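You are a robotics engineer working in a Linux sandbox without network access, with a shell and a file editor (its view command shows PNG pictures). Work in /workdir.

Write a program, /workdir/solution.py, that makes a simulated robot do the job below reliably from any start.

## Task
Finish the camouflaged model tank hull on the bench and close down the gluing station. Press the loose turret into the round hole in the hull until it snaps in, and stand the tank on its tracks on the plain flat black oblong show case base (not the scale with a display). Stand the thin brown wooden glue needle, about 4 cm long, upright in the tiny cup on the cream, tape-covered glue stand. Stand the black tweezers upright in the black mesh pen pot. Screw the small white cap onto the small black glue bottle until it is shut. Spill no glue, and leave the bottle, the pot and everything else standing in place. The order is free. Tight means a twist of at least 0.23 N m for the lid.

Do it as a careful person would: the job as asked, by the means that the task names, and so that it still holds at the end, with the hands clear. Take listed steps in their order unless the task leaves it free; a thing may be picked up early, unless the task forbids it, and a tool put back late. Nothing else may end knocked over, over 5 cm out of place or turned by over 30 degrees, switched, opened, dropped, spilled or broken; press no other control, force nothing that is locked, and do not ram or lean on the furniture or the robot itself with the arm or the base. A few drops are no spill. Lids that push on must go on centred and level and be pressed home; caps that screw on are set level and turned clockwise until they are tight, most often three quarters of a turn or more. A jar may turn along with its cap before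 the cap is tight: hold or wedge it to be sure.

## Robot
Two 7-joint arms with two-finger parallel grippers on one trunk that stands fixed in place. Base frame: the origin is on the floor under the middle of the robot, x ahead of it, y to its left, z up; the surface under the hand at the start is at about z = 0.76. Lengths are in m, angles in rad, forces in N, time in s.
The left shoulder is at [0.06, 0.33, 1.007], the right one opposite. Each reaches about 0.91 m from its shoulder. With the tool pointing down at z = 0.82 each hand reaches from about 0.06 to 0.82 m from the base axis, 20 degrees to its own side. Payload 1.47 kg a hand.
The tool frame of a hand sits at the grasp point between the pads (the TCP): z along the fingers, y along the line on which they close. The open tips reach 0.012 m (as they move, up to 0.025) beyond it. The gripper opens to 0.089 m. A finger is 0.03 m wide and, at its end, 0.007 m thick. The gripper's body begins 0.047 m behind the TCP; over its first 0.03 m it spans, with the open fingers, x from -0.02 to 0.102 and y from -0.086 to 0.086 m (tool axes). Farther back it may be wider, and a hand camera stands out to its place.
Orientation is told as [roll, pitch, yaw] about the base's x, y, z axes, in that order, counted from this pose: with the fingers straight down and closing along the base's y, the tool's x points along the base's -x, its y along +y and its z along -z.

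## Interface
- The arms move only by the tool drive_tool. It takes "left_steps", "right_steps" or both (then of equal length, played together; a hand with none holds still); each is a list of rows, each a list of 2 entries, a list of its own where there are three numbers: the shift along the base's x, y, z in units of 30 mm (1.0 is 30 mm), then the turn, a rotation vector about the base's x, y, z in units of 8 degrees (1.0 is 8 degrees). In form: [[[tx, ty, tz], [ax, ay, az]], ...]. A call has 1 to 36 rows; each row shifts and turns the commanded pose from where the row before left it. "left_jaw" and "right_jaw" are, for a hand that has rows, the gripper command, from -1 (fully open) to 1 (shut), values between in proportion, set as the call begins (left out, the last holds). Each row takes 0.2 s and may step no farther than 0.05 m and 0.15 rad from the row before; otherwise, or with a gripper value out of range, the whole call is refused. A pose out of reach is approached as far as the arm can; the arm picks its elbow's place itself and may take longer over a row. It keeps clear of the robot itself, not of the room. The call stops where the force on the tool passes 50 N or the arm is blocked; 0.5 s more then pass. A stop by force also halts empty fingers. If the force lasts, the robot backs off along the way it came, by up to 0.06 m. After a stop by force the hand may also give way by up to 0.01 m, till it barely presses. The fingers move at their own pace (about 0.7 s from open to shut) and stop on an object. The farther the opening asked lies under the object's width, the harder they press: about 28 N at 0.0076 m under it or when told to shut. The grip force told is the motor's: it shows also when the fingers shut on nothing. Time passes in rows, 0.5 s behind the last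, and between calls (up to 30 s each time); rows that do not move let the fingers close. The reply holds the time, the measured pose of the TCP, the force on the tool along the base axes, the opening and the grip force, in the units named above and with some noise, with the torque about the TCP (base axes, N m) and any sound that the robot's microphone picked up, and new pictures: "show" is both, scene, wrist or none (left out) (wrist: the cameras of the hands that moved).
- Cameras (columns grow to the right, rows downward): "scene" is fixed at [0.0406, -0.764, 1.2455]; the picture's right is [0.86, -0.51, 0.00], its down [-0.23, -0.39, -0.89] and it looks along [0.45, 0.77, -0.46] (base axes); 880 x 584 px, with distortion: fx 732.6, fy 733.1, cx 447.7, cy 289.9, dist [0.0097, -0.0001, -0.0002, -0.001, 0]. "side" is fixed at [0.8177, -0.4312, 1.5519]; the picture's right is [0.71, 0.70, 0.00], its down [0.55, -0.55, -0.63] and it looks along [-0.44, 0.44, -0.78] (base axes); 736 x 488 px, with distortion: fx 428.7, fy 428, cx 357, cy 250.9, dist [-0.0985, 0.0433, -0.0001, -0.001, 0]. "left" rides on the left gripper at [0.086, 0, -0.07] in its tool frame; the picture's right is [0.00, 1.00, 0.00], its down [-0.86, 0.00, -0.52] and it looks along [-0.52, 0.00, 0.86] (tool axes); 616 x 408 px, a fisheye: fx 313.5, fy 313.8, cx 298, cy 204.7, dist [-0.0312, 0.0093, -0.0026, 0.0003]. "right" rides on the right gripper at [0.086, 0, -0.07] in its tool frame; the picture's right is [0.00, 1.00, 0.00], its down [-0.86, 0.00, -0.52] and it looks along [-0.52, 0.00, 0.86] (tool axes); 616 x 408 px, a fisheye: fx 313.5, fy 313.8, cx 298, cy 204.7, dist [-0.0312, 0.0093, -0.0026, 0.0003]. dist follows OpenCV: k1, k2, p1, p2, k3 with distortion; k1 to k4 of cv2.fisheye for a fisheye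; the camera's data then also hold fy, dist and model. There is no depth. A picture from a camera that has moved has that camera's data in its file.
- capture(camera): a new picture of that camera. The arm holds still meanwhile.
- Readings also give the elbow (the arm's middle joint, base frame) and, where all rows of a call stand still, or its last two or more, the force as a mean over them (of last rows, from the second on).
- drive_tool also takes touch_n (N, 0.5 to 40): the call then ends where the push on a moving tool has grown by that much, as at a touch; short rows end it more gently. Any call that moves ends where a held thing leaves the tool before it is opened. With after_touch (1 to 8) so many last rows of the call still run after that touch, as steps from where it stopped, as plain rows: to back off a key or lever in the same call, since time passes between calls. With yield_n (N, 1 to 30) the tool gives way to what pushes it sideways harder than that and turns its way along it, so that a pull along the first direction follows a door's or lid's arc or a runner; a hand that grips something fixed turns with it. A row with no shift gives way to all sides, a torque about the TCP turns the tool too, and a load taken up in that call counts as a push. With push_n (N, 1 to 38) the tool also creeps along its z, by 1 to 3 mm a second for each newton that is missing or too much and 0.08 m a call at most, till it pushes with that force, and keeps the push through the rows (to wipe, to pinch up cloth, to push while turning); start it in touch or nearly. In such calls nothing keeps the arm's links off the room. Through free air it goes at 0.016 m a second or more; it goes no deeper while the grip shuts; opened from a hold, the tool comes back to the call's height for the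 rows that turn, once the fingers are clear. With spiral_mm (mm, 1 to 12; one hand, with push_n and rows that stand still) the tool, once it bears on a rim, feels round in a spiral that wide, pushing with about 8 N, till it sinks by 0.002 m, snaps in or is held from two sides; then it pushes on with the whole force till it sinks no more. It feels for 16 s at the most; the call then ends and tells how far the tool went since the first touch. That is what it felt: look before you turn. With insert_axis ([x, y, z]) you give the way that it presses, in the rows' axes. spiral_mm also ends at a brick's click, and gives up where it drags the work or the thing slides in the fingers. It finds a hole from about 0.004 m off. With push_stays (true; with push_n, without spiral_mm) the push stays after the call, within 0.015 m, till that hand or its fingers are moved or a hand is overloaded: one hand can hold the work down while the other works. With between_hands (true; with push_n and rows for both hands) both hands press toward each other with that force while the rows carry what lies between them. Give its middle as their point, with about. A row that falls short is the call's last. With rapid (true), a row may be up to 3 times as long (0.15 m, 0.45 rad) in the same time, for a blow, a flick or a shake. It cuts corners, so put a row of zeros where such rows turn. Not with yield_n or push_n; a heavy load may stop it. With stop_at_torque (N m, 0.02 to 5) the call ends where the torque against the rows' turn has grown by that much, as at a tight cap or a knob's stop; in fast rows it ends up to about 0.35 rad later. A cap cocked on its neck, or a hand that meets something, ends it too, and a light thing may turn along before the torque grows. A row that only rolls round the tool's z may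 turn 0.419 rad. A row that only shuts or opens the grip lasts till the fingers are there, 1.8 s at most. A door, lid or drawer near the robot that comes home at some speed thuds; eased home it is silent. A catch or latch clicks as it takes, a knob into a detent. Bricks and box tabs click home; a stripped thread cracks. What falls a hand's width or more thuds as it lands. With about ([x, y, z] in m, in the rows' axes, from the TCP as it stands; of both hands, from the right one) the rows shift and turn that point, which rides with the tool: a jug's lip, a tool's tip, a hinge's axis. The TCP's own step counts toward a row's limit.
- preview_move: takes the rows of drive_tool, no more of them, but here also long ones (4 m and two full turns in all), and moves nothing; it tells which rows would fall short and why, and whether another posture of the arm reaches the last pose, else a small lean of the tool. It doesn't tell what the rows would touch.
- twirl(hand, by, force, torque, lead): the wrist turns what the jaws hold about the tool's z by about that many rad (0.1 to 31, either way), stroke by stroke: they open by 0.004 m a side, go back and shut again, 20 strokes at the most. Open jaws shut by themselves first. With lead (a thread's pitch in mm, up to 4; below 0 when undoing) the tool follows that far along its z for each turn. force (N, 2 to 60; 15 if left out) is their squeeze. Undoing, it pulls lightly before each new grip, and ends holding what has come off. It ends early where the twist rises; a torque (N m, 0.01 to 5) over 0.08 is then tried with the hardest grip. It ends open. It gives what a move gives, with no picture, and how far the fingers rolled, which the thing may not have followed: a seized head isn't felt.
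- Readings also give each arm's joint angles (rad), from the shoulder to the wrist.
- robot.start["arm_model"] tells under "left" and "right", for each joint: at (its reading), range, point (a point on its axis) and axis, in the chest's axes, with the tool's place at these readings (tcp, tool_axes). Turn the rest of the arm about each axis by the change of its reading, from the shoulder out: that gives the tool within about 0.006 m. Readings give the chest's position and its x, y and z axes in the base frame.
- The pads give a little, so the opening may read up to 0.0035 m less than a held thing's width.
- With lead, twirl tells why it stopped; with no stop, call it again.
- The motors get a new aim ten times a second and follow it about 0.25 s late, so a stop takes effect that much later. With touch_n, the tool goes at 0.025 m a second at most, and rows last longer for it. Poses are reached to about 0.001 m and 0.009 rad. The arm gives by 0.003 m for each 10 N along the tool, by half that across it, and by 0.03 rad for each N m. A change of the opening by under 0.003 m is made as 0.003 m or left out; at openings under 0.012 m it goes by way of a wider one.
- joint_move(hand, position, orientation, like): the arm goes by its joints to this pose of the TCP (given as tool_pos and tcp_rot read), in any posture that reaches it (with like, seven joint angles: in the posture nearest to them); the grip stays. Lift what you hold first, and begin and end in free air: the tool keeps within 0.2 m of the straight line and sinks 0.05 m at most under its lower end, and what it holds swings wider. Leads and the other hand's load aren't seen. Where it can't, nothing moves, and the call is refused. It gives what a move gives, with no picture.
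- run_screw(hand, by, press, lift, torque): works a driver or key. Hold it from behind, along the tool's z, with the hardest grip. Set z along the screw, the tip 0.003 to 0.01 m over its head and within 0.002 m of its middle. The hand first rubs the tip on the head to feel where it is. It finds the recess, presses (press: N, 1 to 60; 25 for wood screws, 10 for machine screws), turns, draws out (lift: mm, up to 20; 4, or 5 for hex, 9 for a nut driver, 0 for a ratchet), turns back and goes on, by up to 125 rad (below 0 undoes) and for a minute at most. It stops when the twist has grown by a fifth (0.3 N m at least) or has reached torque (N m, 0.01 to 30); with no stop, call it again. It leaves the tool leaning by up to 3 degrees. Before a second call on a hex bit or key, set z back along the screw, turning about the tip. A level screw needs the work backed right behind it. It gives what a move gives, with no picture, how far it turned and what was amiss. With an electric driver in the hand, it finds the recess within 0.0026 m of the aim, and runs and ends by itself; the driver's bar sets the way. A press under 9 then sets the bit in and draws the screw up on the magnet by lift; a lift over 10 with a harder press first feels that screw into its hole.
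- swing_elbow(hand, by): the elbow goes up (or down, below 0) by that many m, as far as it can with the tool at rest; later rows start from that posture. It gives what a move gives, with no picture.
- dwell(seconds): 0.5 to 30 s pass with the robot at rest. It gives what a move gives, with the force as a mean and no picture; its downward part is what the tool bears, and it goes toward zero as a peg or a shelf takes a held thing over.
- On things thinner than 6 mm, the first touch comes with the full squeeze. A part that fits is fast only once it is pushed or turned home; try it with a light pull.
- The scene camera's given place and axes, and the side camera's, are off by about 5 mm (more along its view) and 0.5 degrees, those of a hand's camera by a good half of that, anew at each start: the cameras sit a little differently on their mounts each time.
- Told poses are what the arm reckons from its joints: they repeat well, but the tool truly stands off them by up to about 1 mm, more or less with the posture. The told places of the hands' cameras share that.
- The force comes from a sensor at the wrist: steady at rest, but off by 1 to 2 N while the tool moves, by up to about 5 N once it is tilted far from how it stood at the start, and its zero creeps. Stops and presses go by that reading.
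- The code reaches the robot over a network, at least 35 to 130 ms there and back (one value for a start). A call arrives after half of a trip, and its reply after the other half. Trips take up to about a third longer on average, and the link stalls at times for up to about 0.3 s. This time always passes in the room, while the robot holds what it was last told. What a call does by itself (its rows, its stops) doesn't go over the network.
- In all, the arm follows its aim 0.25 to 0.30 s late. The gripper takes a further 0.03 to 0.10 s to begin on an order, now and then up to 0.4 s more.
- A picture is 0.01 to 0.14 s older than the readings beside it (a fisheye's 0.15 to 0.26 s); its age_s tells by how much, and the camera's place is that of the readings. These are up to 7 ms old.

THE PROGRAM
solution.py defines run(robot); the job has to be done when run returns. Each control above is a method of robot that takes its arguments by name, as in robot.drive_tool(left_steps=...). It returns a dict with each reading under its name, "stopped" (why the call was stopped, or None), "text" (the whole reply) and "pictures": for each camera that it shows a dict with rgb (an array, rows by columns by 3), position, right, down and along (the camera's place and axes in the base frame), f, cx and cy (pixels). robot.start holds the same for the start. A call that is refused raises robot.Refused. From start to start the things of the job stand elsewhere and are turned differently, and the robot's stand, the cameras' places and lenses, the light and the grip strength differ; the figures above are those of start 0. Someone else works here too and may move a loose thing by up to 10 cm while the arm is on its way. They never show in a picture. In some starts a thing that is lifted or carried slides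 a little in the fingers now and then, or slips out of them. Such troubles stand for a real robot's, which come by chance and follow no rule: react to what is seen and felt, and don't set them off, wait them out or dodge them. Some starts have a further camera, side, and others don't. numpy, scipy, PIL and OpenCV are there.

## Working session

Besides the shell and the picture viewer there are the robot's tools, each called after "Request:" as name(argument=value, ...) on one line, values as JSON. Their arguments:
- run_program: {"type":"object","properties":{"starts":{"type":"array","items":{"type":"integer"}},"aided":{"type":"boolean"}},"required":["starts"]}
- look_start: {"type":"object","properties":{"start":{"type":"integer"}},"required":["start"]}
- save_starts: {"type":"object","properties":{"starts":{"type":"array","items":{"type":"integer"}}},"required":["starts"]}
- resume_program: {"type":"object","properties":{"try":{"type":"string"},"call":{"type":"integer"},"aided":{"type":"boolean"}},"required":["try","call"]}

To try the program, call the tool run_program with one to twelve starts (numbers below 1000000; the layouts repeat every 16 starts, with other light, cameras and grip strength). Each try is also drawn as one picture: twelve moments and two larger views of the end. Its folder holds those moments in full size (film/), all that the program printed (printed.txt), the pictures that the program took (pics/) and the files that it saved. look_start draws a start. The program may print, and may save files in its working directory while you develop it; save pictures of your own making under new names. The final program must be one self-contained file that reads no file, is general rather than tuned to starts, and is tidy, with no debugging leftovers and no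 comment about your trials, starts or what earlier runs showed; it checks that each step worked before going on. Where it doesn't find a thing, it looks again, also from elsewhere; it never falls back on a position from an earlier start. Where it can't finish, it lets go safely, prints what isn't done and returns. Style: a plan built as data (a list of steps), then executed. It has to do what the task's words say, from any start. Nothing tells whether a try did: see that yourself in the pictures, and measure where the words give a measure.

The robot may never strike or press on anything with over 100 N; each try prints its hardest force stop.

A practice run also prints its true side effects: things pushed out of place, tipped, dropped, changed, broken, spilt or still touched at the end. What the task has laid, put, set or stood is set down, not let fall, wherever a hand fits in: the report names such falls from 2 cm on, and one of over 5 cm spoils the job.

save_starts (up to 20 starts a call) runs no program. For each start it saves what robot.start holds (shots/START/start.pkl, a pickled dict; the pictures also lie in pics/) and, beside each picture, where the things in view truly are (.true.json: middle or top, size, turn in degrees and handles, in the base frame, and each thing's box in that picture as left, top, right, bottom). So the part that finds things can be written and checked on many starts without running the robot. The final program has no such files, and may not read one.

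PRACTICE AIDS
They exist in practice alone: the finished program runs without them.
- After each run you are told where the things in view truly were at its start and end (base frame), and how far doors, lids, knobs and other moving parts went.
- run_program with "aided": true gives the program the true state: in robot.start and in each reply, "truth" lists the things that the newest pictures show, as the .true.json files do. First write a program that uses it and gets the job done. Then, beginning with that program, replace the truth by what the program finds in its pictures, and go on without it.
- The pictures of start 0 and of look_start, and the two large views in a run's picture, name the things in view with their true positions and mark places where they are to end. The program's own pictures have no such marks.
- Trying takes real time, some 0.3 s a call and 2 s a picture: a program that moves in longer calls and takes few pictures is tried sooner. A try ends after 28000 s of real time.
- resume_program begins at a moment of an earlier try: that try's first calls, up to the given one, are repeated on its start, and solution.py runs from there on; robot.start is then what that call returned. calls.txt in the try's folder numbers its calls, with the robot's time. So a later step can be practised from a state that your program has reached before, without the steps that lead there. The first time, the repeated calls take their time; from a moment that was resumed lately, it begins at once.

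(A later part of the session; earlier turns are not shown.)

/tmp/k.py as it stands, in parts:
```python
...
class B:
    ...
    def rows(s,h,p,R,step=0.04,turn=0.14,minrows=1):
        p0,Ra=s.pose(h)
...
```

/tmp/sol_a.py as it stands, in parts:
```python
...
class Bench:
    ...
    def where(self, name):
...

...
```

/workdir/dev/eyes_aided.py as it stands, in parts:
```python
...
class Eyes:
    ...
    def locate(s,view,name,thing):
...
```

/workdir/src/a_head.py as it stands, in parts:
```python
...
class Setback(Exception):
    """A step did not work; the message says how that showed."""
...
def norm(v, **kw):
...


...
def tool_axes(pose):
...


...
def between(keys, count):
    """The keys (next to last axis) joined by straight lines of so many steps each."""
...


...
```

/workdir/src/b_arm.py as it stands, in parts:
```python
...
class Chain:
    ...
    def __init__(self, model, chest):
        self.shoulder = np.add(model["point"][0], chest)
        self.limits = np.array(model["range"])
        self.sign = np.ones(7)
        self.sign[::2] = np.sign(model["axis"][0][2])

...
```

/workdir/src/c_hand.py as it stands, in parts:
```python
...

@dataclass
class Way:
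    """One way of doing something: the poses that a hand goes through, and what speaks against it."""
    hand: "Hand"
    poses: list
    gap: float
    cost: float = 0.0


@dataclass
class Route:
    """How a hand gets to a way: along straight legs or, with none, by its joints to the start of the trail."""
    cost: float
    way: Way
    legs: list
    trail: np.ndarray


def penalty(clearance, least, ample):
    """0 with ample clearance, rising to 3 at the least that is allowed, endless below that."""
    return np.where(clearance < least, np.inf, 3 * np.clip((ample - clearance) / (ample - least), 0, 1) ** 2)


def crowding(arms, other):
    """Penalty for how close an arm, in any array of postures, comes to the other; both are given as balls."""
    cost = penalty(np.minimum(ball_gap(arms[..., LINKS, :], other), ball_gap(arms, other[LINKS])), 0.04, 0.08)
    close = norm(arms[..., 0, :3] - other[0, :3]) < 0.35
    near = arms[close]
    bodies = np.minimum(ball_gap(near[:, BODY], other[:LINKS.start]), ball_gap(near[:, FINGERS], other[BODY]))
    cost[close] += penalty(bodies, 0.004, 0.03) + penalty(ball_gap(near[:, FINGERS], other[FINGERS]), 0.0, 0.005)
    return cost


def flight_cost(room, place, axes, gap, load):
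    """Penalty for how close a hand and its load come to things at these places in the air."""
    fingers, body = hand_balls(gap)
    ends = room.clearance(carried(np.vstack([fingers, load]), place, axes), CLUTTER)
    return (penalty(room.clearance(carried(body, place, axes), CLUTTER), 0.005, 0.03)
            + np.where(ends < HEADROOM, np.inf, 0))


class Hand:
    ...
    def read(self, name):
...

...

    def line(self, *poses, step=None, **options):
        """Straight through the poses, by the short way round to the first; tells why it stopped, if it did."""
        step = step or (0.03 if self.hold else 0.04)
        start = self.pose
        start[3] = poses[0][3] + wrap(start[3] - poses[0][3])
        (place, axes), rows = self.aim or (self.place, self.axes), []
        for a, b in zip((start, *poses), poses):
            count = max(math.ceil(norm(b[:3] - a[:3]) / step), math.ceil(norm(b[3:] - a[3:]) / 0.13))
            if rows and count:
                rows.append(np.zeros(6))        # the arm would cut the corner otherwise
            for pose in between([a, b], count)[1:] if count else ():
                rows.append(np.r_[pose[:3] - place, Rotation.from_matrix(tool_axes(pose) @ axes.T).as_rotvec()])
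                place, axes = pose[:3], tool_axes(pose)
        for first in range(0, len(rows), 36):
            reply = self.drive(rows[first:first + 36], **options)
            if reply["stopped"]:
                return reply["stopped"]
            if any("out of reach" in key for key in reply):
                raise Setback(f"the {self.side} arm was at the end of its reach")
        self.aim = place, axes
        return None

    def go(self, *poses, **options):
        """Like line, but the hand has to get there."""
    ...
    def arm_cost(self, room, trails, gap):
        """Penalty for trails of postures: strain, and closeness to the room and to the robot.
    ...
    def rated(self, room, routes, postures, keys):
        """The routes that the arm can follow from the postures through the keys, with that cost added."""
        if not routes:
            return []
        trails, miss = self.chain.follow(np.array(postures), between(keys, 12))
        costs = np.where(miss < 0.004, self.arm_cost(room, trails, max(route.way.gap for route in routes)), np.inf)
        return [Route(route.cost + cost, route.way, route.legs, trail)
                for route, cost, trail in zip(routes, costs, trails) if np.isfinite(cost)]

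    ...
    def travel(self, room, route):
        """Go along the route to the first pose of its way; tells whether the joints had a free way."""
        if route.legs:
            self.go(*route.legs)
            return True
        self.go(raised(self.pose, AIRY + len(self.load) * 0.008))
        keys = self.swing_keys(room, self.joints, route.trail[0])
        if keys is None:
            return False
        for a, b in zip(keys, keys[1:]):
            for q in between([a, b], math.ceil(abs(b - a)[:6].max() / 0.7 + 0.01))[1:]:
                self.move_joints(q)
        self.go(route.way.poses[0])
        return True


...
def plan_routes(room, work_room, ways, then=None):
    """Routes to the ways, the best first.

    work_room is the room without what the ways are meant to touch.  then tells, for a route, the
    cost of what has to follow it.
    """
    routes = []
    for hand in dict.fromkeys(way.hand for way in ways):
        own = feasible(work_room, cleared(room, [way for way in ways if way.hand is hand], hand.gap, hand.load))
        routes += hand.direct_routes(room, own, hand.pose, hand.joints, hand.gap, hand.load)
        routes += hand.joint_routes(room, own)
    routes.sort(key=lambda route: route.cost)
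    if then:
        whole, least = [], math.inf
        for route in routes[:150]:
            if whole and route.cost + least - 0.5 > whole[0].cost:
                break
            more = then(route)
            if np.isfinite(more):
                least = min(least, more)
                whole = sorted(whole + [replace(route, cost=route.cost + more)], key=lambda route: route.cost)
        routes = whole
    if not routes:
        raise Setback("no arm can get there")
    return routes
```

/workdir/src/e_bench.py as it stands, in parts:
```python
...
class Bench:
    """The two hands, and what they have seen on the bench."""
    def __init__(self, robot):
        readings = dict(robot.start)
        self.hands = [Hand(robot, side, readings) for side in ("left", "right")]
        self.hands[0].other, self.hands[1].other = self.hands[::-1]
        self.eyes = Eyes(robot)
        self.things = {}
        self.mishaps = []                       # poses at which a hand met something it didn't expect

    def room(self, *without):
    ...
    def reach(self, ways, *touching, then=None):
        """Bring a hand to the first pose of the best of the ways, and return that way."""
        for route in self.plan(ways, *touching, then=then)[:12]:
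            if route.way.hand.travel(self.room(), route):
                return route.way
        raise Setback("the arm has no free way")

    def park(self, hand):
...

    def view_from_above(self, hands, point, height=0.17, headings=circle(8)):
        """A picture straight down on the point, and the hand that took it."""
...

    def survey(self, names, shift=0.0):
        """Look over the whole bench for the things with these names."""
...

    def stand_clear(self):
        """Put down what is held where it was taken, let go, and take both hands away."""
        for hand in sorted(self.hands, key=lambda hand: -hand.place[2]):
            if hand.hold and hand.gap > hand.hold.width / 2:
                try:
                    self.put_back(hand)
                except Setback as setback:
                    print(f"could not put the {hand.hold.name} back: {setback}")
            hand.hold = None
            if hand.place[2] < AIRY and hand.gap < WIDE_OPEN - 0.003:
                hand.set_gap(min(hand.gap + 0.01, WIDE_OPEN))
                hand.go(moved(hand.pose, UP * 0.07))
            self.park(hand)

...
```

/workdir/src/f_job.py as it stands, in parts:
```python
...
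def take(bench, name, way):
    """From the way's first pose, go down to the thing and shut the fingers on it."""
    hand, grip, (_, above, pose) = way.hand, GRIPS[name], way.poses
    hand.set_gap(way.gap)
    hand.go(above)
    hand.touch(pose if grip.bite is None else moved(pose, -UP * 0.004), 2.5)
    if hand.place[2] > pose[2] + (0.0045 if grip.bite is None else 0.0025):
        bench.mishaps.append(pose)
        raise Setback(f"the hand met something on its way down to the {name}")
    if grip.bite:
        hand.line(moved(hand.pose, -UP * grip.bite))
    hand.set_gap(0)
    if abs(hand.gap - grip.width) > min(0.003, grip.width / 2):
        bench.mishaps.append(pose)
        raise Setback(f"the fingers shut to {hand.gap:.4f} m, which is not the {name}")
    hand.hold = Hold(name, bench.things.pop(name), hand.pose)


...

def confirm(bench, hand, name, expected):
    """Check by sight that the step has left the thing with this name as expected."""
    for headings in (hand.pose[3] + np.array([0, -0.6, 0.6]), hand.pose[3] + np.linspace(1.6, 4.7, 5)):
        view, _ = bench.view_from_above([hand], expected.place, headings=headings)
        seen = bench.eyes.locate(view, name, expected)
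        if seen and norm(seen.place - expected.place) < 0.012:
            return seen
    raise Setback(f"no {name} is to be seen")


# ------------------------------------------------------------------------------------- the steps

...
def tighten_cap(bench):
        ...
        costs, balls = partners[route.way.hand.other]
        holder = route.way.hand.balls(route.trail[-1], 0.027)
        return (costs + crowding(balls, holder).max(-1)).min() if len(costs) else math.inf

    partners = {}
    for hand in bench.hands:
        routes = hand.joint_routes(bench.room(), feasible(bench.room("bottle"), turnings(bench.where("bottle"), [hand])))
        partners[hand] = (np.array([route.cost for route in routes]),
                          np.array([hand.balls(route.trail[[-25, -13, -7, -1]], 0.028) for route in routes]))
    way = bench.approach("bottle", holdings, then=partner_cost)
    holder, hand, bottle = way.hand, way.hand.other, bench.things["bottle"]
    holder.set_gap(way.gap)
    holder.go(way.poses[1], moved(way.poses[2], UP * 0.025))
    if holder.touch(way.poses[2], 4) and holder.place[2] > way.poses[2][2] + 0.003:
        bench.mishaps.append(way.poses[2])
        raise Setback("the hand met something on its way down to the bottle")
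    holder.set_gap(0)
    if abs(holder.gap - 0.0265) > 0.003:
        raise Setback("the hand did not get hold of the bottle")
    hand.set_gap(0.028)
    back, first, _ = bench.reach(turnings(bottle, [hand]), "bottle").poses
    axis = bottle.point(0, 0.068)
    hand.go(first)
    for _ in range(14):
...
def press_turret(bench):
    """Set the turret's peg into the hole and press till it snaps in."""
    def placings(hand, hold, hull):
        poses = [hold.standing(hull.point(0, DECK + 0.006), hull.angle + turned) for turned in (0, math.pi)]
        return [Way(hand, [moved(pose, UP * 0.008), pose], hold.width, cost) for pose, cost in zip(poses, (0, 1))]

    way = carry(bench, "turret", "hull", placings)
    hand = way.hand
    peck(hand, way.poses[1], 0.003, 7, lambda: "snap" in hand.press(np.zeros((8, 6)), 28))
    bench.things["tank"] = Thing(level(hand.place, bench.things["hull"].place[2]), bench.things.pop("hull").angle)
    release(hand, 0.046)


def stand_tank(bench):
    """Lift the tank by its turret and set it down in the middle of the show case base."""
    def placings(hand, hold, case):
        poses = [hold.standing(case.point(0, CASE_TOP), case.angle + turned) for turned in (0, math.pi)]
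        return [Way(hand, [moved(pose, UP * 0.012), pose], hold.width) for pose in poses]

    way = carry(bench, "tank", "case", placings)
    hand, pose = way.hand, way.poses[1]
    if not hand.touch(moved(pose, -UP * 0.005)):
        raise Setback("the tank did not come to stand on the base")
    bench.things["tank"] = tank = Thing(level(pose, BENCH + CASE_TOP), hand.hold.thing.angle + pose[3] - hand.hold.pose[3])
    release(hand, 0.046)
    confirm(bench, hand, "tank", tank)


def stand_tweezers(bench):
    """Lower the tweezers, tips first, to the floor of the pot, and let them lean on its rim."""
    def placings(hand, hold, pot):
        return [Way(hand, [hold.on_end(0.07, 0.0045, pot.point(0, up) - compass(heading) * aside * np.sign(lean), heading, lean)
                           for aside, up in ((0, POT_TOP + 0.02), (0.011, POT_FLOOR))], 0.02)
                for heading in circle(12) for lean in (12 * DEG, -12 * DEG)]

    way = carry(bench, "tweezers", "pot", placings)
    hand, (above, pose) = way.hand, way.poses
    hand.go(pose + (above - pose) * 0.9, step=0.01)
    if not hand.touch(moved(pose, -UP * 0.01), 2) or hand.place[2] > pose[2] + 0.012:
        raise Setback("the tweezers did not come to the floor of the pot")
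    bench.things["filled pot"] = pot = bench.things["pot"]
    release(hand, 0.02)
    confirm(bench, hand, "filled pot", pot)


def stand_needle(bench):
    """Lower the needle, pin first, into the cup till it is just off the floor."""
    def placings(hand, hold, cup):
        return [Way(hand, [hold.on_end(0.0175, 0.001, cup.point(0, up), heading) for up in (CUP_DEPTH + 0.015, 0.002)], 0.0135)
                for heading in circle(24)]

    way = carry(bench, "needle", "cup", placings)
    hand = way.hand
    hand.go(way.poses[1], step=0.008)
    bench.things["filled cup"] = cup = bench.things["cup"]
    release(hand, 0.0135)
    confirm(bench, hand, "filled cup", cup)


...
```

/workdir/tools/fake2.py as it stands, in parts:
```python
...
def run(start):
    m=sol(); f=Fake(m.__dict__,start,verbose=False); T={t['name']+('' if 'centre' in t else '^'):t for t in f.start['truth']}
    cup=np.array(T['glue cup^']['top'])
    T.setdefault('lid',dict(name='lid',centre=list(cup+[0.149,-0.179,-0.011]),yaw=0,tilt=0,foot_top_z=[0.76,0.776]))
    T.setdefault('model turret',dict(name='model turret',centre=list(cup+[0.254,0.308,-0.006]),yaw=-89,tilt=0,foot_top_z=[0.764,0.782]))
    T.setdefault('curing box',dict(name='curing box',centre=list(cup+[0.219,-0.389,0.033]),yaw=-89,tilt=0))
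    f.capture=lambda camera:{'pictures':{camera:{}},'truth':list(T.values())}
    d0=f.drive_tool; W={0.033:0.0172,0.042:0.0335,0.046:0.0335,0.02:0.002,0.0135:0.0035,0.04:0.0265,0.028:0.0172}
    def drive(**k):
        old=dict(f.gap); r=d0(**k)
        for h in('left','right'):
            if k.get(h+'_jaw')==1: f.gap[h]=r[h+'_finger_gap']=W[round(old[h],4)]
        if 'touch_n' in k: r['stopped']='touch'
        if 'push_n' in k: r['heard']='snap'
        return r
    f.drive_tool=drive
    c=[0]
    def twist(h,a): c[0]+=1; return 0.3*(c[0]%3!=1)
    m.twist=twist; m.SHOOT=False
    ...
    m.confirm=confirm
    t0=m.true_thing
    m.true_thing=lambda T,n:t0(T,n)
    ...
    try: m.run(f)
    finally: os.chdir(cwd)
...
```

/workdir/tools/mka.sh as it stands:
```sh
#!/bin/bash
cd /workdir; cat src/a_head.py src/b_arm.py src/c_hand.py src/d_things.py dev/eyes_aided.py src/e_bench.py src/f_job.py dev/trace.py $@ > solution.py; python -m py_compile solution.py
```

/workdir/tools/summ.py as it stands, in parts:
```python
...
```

```bash
cd /workdir && python - <<'E'
s=open('src/c_hand.py').read()
old=s[s.index('    def line(self'):s.index('        for first in range(0, len(rows), 36):')]
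s=s.replace(old,'''    def line(self, *poses, step=None, **options):
        """Straight through the poses, turning the short way round; tells why it stopped, if it did."""
        step = step or (0.03 if self.hold else 0.04)
        keys = np.array([self.pose, *poses])
        keys[:, 3] = np.unwrap(keys[:, 3])
        (place, axes), rows = self.aim or (self.place, self.axes), []
        for a, b in zip(keys, keys[1:]):
            count = max(math.ceil(norm(b[:3] - a[:3]) / step), math.ceil(norm(b[3:] - a[3:]) / 0.13), 1)
            if rows and rows[-1][:3] @ (b - a)[:3] < 0.9 * norm(rows[-1][:3]) * norm((b - a)[:3]):
                rows.append(np.zeros(6))        # the arm would cut the corner otherwise
            for pose in between([a, b], count)[1:]:
                rows.append(np.r_[pose[:3] - place, Rotation.from_matrix(tool_axes(pose) @ axes.T).as_rotvec()])
                place, axes = pose[:3], tool_axes(pose)
''')
s=s.replace('''            self.go(*route.legs)
''','''            up, across, down = route.legs
            self.go(up, (up + across) / 2, across, down)
''')
open('src/c_hand.py','w').write(s)

s=open('src/f_job.py').read()
old=s[s.index('def confirm('):s.index('# ------------------------------------------------------------------------------------- the steps')]
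s=s.replace(old,'')
s=s.replace('''    bench.things["tank"] = tank = Thing''','''    bench.things["tank"] = Thing''').replace('''    confirm(bench, hand, "tank", tank)
''','').replace('''bench.things["filled pot"] = pot = ''','''bench.things["filled pot"] = ''').replace('''    confirm(bench, hand, "filled pot", pot)
''','').replace('''bench.things["filled cup"] = cup = ''','''bench.things["filled cup"] = ''').replace('''    confirm(bench, hand, "filled cup", cup)
''','')
s=s.replace('route.trail[[-25, -13, -7, -1]]','route.trail[::4]')
old=s[s.index('@dataclass\nclass Step'):]
s=s.replace(old,'''@dataclass
class Step:
    name: str
    do: callable
    needs: str = None                       # the step that has to be done first
    leaves: str = None                      # what is to be seen afterwards


PLAN = [
    Step("set the cap on the bottle", set_cap),
    Step("screw the cap tight", tighten_cap, needs="set the cap on the bottle"),
    Step("press the turret into the hull", press_turret),
    Step("stand the tank on the show case base", stand_tank, needs="press the turret into the hull", leaves="tank"),
    Step("stand the tweezers in the pen pot", stand_tweezers, leaves="filled pot"),
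    Step("stand the needle in the glue cup", stand_needle, leaves="filled cup"),
]


def attempt(bench, step, done):
    """Try the step once, keep the set of steps that are done up to date, and take the hands away."""
    bench.tried.clear()
    try:
        step.do(bench)
        if step.leaves:
            bench.confirm(step.leaves)
        done.add(step.name)
        print(f"done: {step.name}")
    except Setback as setback:
        print(f"setback, {step.name}: {setback.args[0]}")
        done.difference_update(setback.args[1:])
        bench.mishaps += bench.tried
    try:
        bench.stand_clear()
    except Setback as setback:
        print(f"setback on standing clear: {setback}")


def run(robot):
    bench = Bench(robot)
    bench.survey(["curing box", "bottle", "pot", "case", "hull", "stand", "cup", "turret", "cap", "tweezers", "needle"])
    done = set()
    for _ in range(2):
        for step in PLAN:
            for _ in range(2):
                if step.name not in done and (not step.needs or step.needs in done):
                    attempt(bench, step, done)
    for step in PLAN:
        if step.name not in done:
            print(f"not done: {step.name}")
''')
s=s.replace('''        bench.mishaps.append(pose)
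''','').replace('''        bench.mishaps.append(way.poses[2])
''','')
open('src/f_job.py','w').write(s)

s=open('src/e_bench.py').read()
s=s.replace('''        self.mishaps = []                       # poses at which a hand met something it didn't expect
''','''        self.tried = []                         # the last poses of the ways taken in this attempt
        self.mishaps = []                       # those of attempts that went wrong
''').replace('''                return route.way
''','''                self.tried.append(route.way.poses[-1])
                return route.way
''')
s=s.replace('''    def stand_clear(self):''','''    def confirm(self, name):
        """Check by sight, from another side if need be, that the thing is there as expected."""
        expected = self.things[name]
        for _ in range(3):
            view, hand = self.view_from_above(self.hands, expected.place)
            seen = self.eyes.locate(view, name, expected)
            if seen and norm(seen.place - expected.place) < 0.012:
                return
            self.mishaps.append(self.tried[-1])
            self.park(hand)
        del self.things[name]
        raise Setback(f"no {name} is to be seen")

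    def stand_clear(self):''')
open('src/e_bench.py','w').write(s)
s=open('tools/fake2.py').read()
old=s[s.index('    def confirm('):s.index('    t0=m.true_thing')]
s=s.replace(old,'''    def confirm(self,name): self.view_from_above(self.hands,self.things[name].place)
    m.Bench.confirm=confirm
''')
open('tools/fake2.py','w').write(s)
E
cat > tools/fakeall.sh <<'E'
#!/bin/bash
cd /workdir; export OMP_NUM_THREADS=1; python tools/fake2.py 0 1 2 3 4 5 6 7 > /tmp/fa.txt 2>&1 &
python tools/fake2.py 8 9 10 11 12 13 14 15 > /tmp/fb.txt 2>&1; wait; grep -h "START\|setback\|not done\|Error" /tmp/fa.txt /tmp/fb.txt
E
chmod +x tools/fakeall.sh; tools/mka.sh dev/why.py; tools/fakeall.sh
```

```text
START 0 cpu 19 calls 145 jmoves 30 time 273
setback, stand the tweezers in the pen pot: no arm can get there
setback, stand the tweezers in the pen pot: no arm can get there
START 1 cpu 18 calls 144 jmoves 29 time 268
START 2 cpu 12 calls 139 jmoves 26 time 269
START 3 cpu 15 calls 131 jmoves 18 time 243
START 4 cpu 20 calls 134 jmoves 22 time 257
START 5 cpu 17 calls 143 jmoves 29 time 271
setback, screw the cap tight: the arm has no free way
setback on standing clear: the arm has no free way
setback, screw the cap tight: the arm has no free way
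setback on standing clear: the arm has no free way
setback, press the turret into the hull: the arm has no free way
setback on standing clear: the arm has no free way
setback, press the turret into the hull: the arm has no free way
setback on standing clear: the arm has no free way
setback on standing clear: the arm has no free way
setback, stand the needle in the glue cup: the arm has no free way
setback on standing clear: the arm has no free way
setback, stand the needle in the glue cup: the arm has no free way
setback on standing clear: the arm has no free way
setback, screw the cap tight: the arm has no free way
setback on standing clear: the arm has no free way
setback, screw the cap tight: the arm has no free way
setback on standing clear: the arm has no free way
setback, press the turret into the hull: the arm has no free way
setback on standing clear: the arm has no free way
setback, press the turret into the hull: the arm has no free way
setback on standing clear: the arm has no free way
setback, stand the needle in the glue cup: the arm has no free way
setback on standing clear: the arm has no free way
setback, stand the needle in the glue cup: the arm has no free way
setback on standing clear: the arm has no free way
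not done: screw the cap tight
not done: press the turret into the hull
not done: stand the tank on the show case base
not done: stand the needle in the glue cup
START 6 cpu 41 calls 386 jmoves 19 time 406
START 7 cpu 29 calls 144 jmoves 29 time 267
START 8 cpu 13 calls 154 jmoves 36 time 279
START 9 cpu 30 calls 142 jmoves 29 time 267
START 10 cpu 17 calls 147 jmoves 31 time 273
START 11 cpu 32 calls 147 jmoves 31 time 271
START 12 cpu 25 calls 140 jmoves 25 time 263
START 13 cpu 14 calls 163 jmoves 45 time 298
setback, stand the tank on the show case base: no arm can get there
setback, stand the needle in the glue cup: no arm can get there
setback, stand the needle in the glue cup: no arm can get there
setback, stand the needle in the glue cup: no arm can get there
setback, stand the needle in the glue cup: no arm can get there
not done: stand the needle in the glue cup
START 14 cpu 19 calls 139 jmoves 26 time 253
START 15 cpu 13 calls 130 jmoves 18 time 245
```

```bash
cd /workdir && grep -B7 -m1 "setback, stand the tw" /tmp/fa.txt | cut -c1-220; echo; grep -B18 -m1 "setback, screw" /tmp/fa.txt | cut -c1-220 | head -12; echo;  grep -B8 -m1 "setback, stand the tank" /tmp/fb.txt | cut -c1-220; echo; grep -B7 -m1 "setback, stand the needle" /tmp/fb.txt | cut -c1-220; python tools/summ.py 6 14 | cut -c1-120
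```

```text
   touch True [0.33   0.17   0.8162] [-180.    0.] aim z 0.8162 F [0 0 0] gap 0.0335
   reach () left [0.3677 0.17   0.8377] [180.  31.] ->  cost 0.0 cpu 0.2 t 176
done: stand the tank on the show case base
   reach () left [0.3  0.44 1.12] [180.  31.] ->  cost 0.0 cpu 0.1 t 179
     WHY left ways 8 cleared 8 feasible 8 q [ 1.49 -1.03 -0.95  1.78 -0.49  2.42 -2.47] pose [0.3   0.44  1.12  3.142 0.541]
        rated 15 {'miss': 15, 'room': 11, 'trunk': 12, 'self': 10, 'limit': 15, 'other': 3} ok 0
        no routes
setback, stand the tweezers in the pen pot: no arm can get there

   reach ('bottle',) right [ 0.3828 -0.2162  0.8757] [315.  31.] -> [ 0.4005 -0.234   0.8021] [315.  65.] cost 0.0 cpu 3.9 t 69
   touch True [ 0.4011 -0.2341  0.8021] [-45.  65.] aim z 0.8021 F [0 0 0] gap 0.04
   shut right 0.0265 [ 0.4011 -0.2341  0.8021] [-45.  65.] F [0 0 0]
   reach ('bottle',) left [ 0.4295 -0.2012  0.876 ] [245.  52.] -> [ 0.4161 -0.2402  0.8452] [205.  52.] cost 0.0 cpu 1.7 t 82
   shut left 0.0172 [ 0.4128 -0.2369  0.8452] [-115.   52.] F [0 0 0]
   twist 0.3 False
     SWING [ 0.83  1.85  0.34 -0.9   0.57  1.85 -1.07] [-0.79 -0.44 -0.01  2.06  0.38  1.91 -2.31] flight 0 room 0 trunk 0 self 0 limit 10 other 0
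     SWING [ 0.83  1.85  0.34 -0.9   0.57  1.85 -1.07] [ 0.37 -0.38 -0.73  1.87  0.01  2.04 -2.62] flight 0 room 0 trunk 0 self 0 limit 11 other 0
     SWING [ 0.83  1.85  0.34 -0.9   0.57  1.85 -1.07] [-0.   -0.57 -0.57  2.08  0.19  1.81 -2.01] flight 0 room 0 trunk 0 self 0 limit 10 other 0
     SWING [ 0.83  1.85  0.34 -0.9   0.57  1.85 -1.07] [-1.57 -0.54  0.53  2.02  0.54  2.07 -2.59] flight 0 room 0 trunk 0 self 0 limit 10 other 0
     SWING [ 0.83  1.85  0.34 -0.9   0.57  1.85 -1.07] [-0.04 -0.47  0.    2.08 -0.41  1.9   2.26] flight 0 room 0 trunk 0 self 0 limit 10 other 0
     SWING [ 0.83  1.85  0.34 -0.9   0.57  1.85 -1.07] [-0.95 -0.77  0.    2.33  0.54  1.67 -1.7 ] flight 0 room 0 trunk 0 self 0 limit 9 other 0

   reach () left [0.3  0.44 1.12] [270.  31.] ->  cost 0.0 cpu 0.1 t 155
   reach ('case',) left [0.2826 0.2796 0.8257] [225.  31.] ->  cost 0.0 cpu 0.1 t 158
   reach ('tank',) left [0.4434 0.2079 0.8257] [251.  31.] -> [0.4311 0.1723 0.8092] [251.   0.] cost 0.0 cpu 0.1 t 160
   touch True [0.4311 0.1723 0.8092] [-109.    0.] aim z 0.8092 F [0 0 0] gap 0.04599999999999999
   shut left 0.0335 [0.4311 0.1723 0.8092] [-109.    0.] F [0 0 0]
     WHY left ways 2 cleared 2 feasible 2 q [-0.2   0.08  0.59  2.48 -0.08  0.6  -1.44] pose [ 0.431  0.172  0.809 -1.902  0.   ]
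        rated 4 {'miss': 0, 'room': 0, 'trunk': 0, 'self': 0, 'limit': 4, 'other': 0} ok 0
        rated 8 {'miss': 0, 'room': 2, 'trunk': 1, 'self': 0, 'limit': 6, 'other': 0} ok 0
setback, stand the tank on the show case base: no arm can get there

   reach () right [ 0.3  -0.44  1.12] [90. 31.] ->  cost 0.0 cpu 0.1 t 253
     WHY left ways 3 cleared 3 feasible 0 q [-0.79 -0.44 -0.01  2.06  0.39  1.91 -2.31] pose [ 0.3    0.44   1.12  -1.571  0.541]
        no routes
        no routes
     WHY right ways 3 cleared 3 feasible 0 q [-0.37 -0.48 -0.32  2.07  0.3   1.85 -2.17] pose [ 0.3   -0.44   1.12   1.571  0.541]
        no routes
        no routes
setback, stand the needle in the glue cup: no arm can get there
--- 6 ['scene', 'right', 'left', 'side'] L [0.3615, 0.1504, 1.0944] R [0.3751, -0.1133, 1.0701] scene [1.2129 0.1602 1.2
    model tank hull [0.51, 0.209, 0.771] [0.05, 0.104, 0.022] 6.0 0 [0.76, 0.782]
    show case missing
    glue needle [0.323, 0.175, 0.762] [0.004, 0.003, 0.035] -90.0 90 [0.76, 0.763]
    glue cup [0.381, 0.009, 0.779] [0.01, 0.01] -90.0 None None
    black tweezers [0.277, -0.072, 0.764] [0.14, 0.004, 0.009] 82.0 0 [0.76, 0.769]
    pen pot [0.687, -0.173, 0.764] [0.055, 0.055] 41.0 None None
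    lens glue bottle [0.41, -0.243, 0.796] [0.027, 0.027, 0.073] -116.0 0 [0.76, 0.833]
    lid missing
    grey turret tray missing
    others ['case', 'holographic foil sheet', 'clear backing film', 'used foil sheet', 'model hatch', 'model road wheel'
--- 14 ['scene', 'right', 'left', 'side'] L [0.4456, 0.1256, 1.04] R [0.3646, -0.1431, 1.0789] scene [1.068  0.3111 1.28
    model tank hull [0.43, 0.169, 0.771] [0.05, 0.104, 0.022] 161.0 0 [0.76, 0.782]
    show case missing
    glue needle [0.273, 0.175, 0.762] [0.004, 0.003, 0.035] -90.0 90 [0.76, 0.763]
    glue cup [0.331, 0.009, 0.779] [0.01, 0.01] -90.0 None None
    black tweezers [0.201, -0.209, 0.764] [0.14, 0.004, 0.009] -85.0 0 [0.76, 0.769]
    pen pot [0.583, -0.211, 0.764] [0.055, 0.055] 180.0 None None
    lens glue bottle [0.413, -0.244, 0.796] [0.027, 0.027, 0.073] 124.0 0 [0.76, 0.833]
    lid missing
    grey turret tray missing
    others ['case', 'model stowage box', 'foil offcut', 'foil snippet', 'curing box power switch', 'model road wheel', '
```

```bash
cd /workdir && python - <<'E'
s=open('src/c_hand.py').read()
s=s.replace('least = min(least, more)','least = min(least, more, 3.0)')
s=s.replace('''        costs = np.where(miss < 0.004, self.arm_cost(room, trails, max(route.way.gap for route in routes)), np.inf)
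''','''        steps = norm(np.diff(trails, axis=1))
        costs = self.arm_cost(room, trails, max(route.way.gap for route in routes)) + 0.04 * steps.sum(1)
        costs[(miss > 0.004) | (steps.max(1) > 0.9)] = np.inf
''')
open('src/c_hand.py','w').write(s)
s=open('src/b_arm.py').read()
s=s.replace('''        self.limits = np.array(model["range"])
''','''        self.limits = np.array(model["range"])
        self.limits[3, 0] = 0.48                # the arm is stretched straight at 0.4
''')
open('src/b_arm.py','w').write(s)
s=open('src/f_job.py').read()
n='''    Step("stand the needle in the glue cup", stand_needle, leaves="filled cup"),
'''
s=s.replace(n,'').replace('''    Step("press the turret into the hull", press_turret),
''',n+'''    Step("press the turret into the hull", press_turret),
''')
open('src/f_job.py','w').write(s)
E
tools/mka.sh dev/why.py; tools/fakeall.sh; grep -h "reach ('needle\|reach ('tweezers" /tmp/fa.txt /tmp/fb.txt | cut -c1-150 | awk '{print $2,$3,$(NF-8),$(NF-7),$(NF-6),$(NF-5),$(NF-4)}' | paste - - 
```

```text
START 0 cpu 28 calls 152 jmoves 34 time 272
START 1 cpu 24 calls 147 jmoves 31 time 266
START 2 cpu 32 calls 138 jmoves 25 time 263
START 3 cpu 24 calls 133 jmoves 20 time 246
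START 4 cpu 22 calls 144 jmoves 30 time 265
START 5 cpu 22 calls 136 jmoves 22 time 249
START 6 cpu 36 calls 138 jmoves 25 time 259
START 7 cpu 34 calls 140 jmoves 25 time 255
START 8 cpu 17 calls 148 jmoves 32 time 271
START 9 cpu 30 calls 143 jmoves 29 time 264
START 10 cpu 32 calls 155 jmoves 37 time 279
START 11 cpu 29 calls 144 jmoves 29 time 265
START 12 cpu 26 calls 140 jmoves 25 time 261
START 13 cpu 15 calls 160 jmoves 42 time 286
START 14 cpu 22 calls 152 jmoves 35 time 272
START 15 cpu 18 calls 139 jmoves 24 time 251
('needle',) right [ 0. 63.] cost 2.1	('tweezers',) right 0.7891] [-65. 25.] cost 0.0
('needle',) right [ 0. 63.] cost 0.3	('tweezers',) right 0.7877] [82. 12.] cost 0.0
('needle',) right [ 0. 63.] cost 1.1	('tweezers',) right 0.7877] [-18. 12.] cost 0.0
('needle',) right [ 0. 63.] cost 0.3	('tweezers',) left 0.7852] [262. 0.] cost 0.0
('needle',) right [ 0. 63.] cost 0.3	('tweezers',) right ] [175. 38.] cost 0.0
('needle',) right [ 0. 49.] cost 7.5	('tweezers',) right 0.7875] [-115. 50.] cost 0.0
('needle',) right [ 0. 49.] cost 5.0	('tweezers',) left 0.7877] [82. 12.] cost 0.0
('needle',) right [ 0. 63.] cost 0.3	('tweezers',) left 0.7852] [262. 0.] cost 0.0
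('needle',) right [ 0. 63.] cost 0.3	('tweezers',) right 0.7877] [-30. 12.] cost 0.0
('needle',) right [ 0. 63.] cost 0.3	('tweezers',) right ] [-177. 38.] cost 0.0
('needle',) left [ 0. 57.] cost 2.5	('tweezers',) left 0.7852] [262. 0.] cost 0.0
('needle',) right [ 0. 63.] cost 0.3	('tweezers',) right 0.7891] [-58. 25.] cost 0.0
('needle',) right [ 0. 63.] cost 0.3	('tweezers',) right ] [126. 38.] cost 0.0
('needle',) left [ 0. 57.] cost 2.5	('tweezers',) right 0.7891] [-10. 25.] cost 0.0
('needle',) left [ 0. 57.] cost 2.5	('tweezers',) right 0.7891] [-85. 25.] cost 0.0
('needle',) right [ 0. 63.] cost 0.3	('tweezers',) right ] [-85. 38.] cost 0.0
```

```bash
cd /workdir; ls; wc -l src/*.py dev/*.py tools/*; cat src/a_head.py
```

```text
__pycache__
dev
pics
runs
shots
solution.py
src
start0
tools
view
   104 src/a_head.py
   172 src/b_arm.py
   304 src/c_hand.py
    44 src/d_things.py
   144 src/e_bench.py
   317 src/f_job.py
    33 dev/aid.py
    41 dev/base.py
    57 dev/cam.py
    30 dev/e1.py
    16 dev/e10.py
    18 dev/e11.py
    40 dev/e12.py
    23 dev/e13.py
    14 dev/e14.py
    15 dev/e15.py
    23 dev/e16.py
    12 dev/e17.py
    54 dev/e18.py
    51 dev/e19.py
    25 dev/e2.py
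     8 dev/e20.py
    19 dev/e3.py
    18 dev/e4.py
     9 dev/e5.py
    19 dev/e6.py
    15 dev/e7.py
    14 dev/e8.py
    40 dev/e9.py
    54 dev/eyes_aided.py
    59 dev/kin.py
   229 dev/old_c_hand.py
     1 dev/p.py
    26 dev/trace.py
    34 dev/why.py
    40 tools/ba.py
    24 tools/dbg.py
    38 tools/fake.py
    33 tools/fake2.py
     3 tools/fakeall.sh
    20 tools/fk0.py
    18 tools/grip.py
     4 tools/lib.py
     2 tools/mk.sh
     2 tools/mka.sh
    11 tools/mont.py
     4 tools/pk.py
    13 tools/summ.py
     8 tools/zoom.py
  2302 total
"""Finish the model tank and close down the gluing station.

A tool pose is the array (x, y, z, heading, tilt).  The jaws always close along a level line.  The
heading is the compass direction of the hand's camera side; the tilt is 0 with the fingers straight
down and grows as the camera side rises.  Lengths are in m, angles in rad.
"""
import math
import warnings
from dataclasses import dataclass, replace
from functools import lru_cache

import cv2
import numpy as np
from scipy import ndimage
from scipy.spatial.transform import Rotation

BENCH = 0.76            # height of the bench top
CLUTTER = 0.779         # only the fingers go below this height
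AIRY = 1.0              # height at which an arm may change its posture
WIDE_OPEN = 0.0888
DEG = math.pi / 180
UP = np.array([0.0, 0.0, 1.0])


class Setback(Exception):
    """A step did not work; the message says how that showed."""


# ------------------------------------------------------------------------------------- geometry

def norm(v, **kw):
    return np.linalg.norm(v, axis=-1, **kw)


def wrap(angle):
    return (angle + math.pi) % math.tau - math.pi


def compass(angle):
    """Level unit vector(s) at the angle from the base's x."""
    angle = np.asarray(angle, float)
    return np.stack([np.cos(angle), np.sin(angle), 0 * angle], -1)


def bearing(v):
    return math.atan2(v[1], v[0])


def circle(count):
    return np.arange(count) * math.tau / count


def level(p, z):
    return np.array([p[0], p[1], z])


def turn(axis, angle):
    """Rotation matrices about the coordinate axis with this index."""
    angle = np.asarray(angle, float)
    i, j = (axis + 1) % 3, (axis + 2) % 3
    m = np.zeros(angle.shape + (3, 3))
    m[..., axis, axis] = 1
    m[..., i, i] = m[..., j, j] = np.cos(angle)
    m[..., j, i] = np.sin(angle)
    m[..., i, j] = -m[..., j, i]
    return m


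def tool_axes(pose):
    return turn(2, pose[..., 3]) @ turn(1, -pose[..., 4]) * [1, -1, -1]


def pose_for(point, heading, tilt=0.0, spot=(0.0, 0.0, 0.0)):
    """The pose that brings a spot, given in tool axes, to the point."""
    pose = np.array([*point, heading, tilt], float)
    pose[:3] -= tool_axes(pose) @ spot
    return pose


def moved(pose, shift):
    return pose + np.r_[shift, 0, 0]


def raised(pose, height):
    return moved(pose, UP * max(height - pose[2], 0))


def between(keys, count):
    """The keys (next to last axis) joined by straight lines of so many steps each."""
    keys = np.asarray(keys, float)
    share = np.arange(1, count + 1)[:, None] / count
    legs = keys[..., :-1, None, :] + share * np.diff(keys, axis=-2)[..., None, :]
    return np.concatenate([keys[..., :1, :], legs.reshape(*keys.shape[:-2], -1, keys.shape[-1])], -2)


def oblong(length, width, start=None):
    """Corners of a rectangle along x, centred unless its start is given."""
    x = -length / 2 if start is None else start
    return np.array([[x, -width / 2], [x + length, -width / 2], [x + length, width / 2], [x, width / 2]])


def disc(radius, count=24):
    return radius * compass(circle(count))[:, :2]
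```

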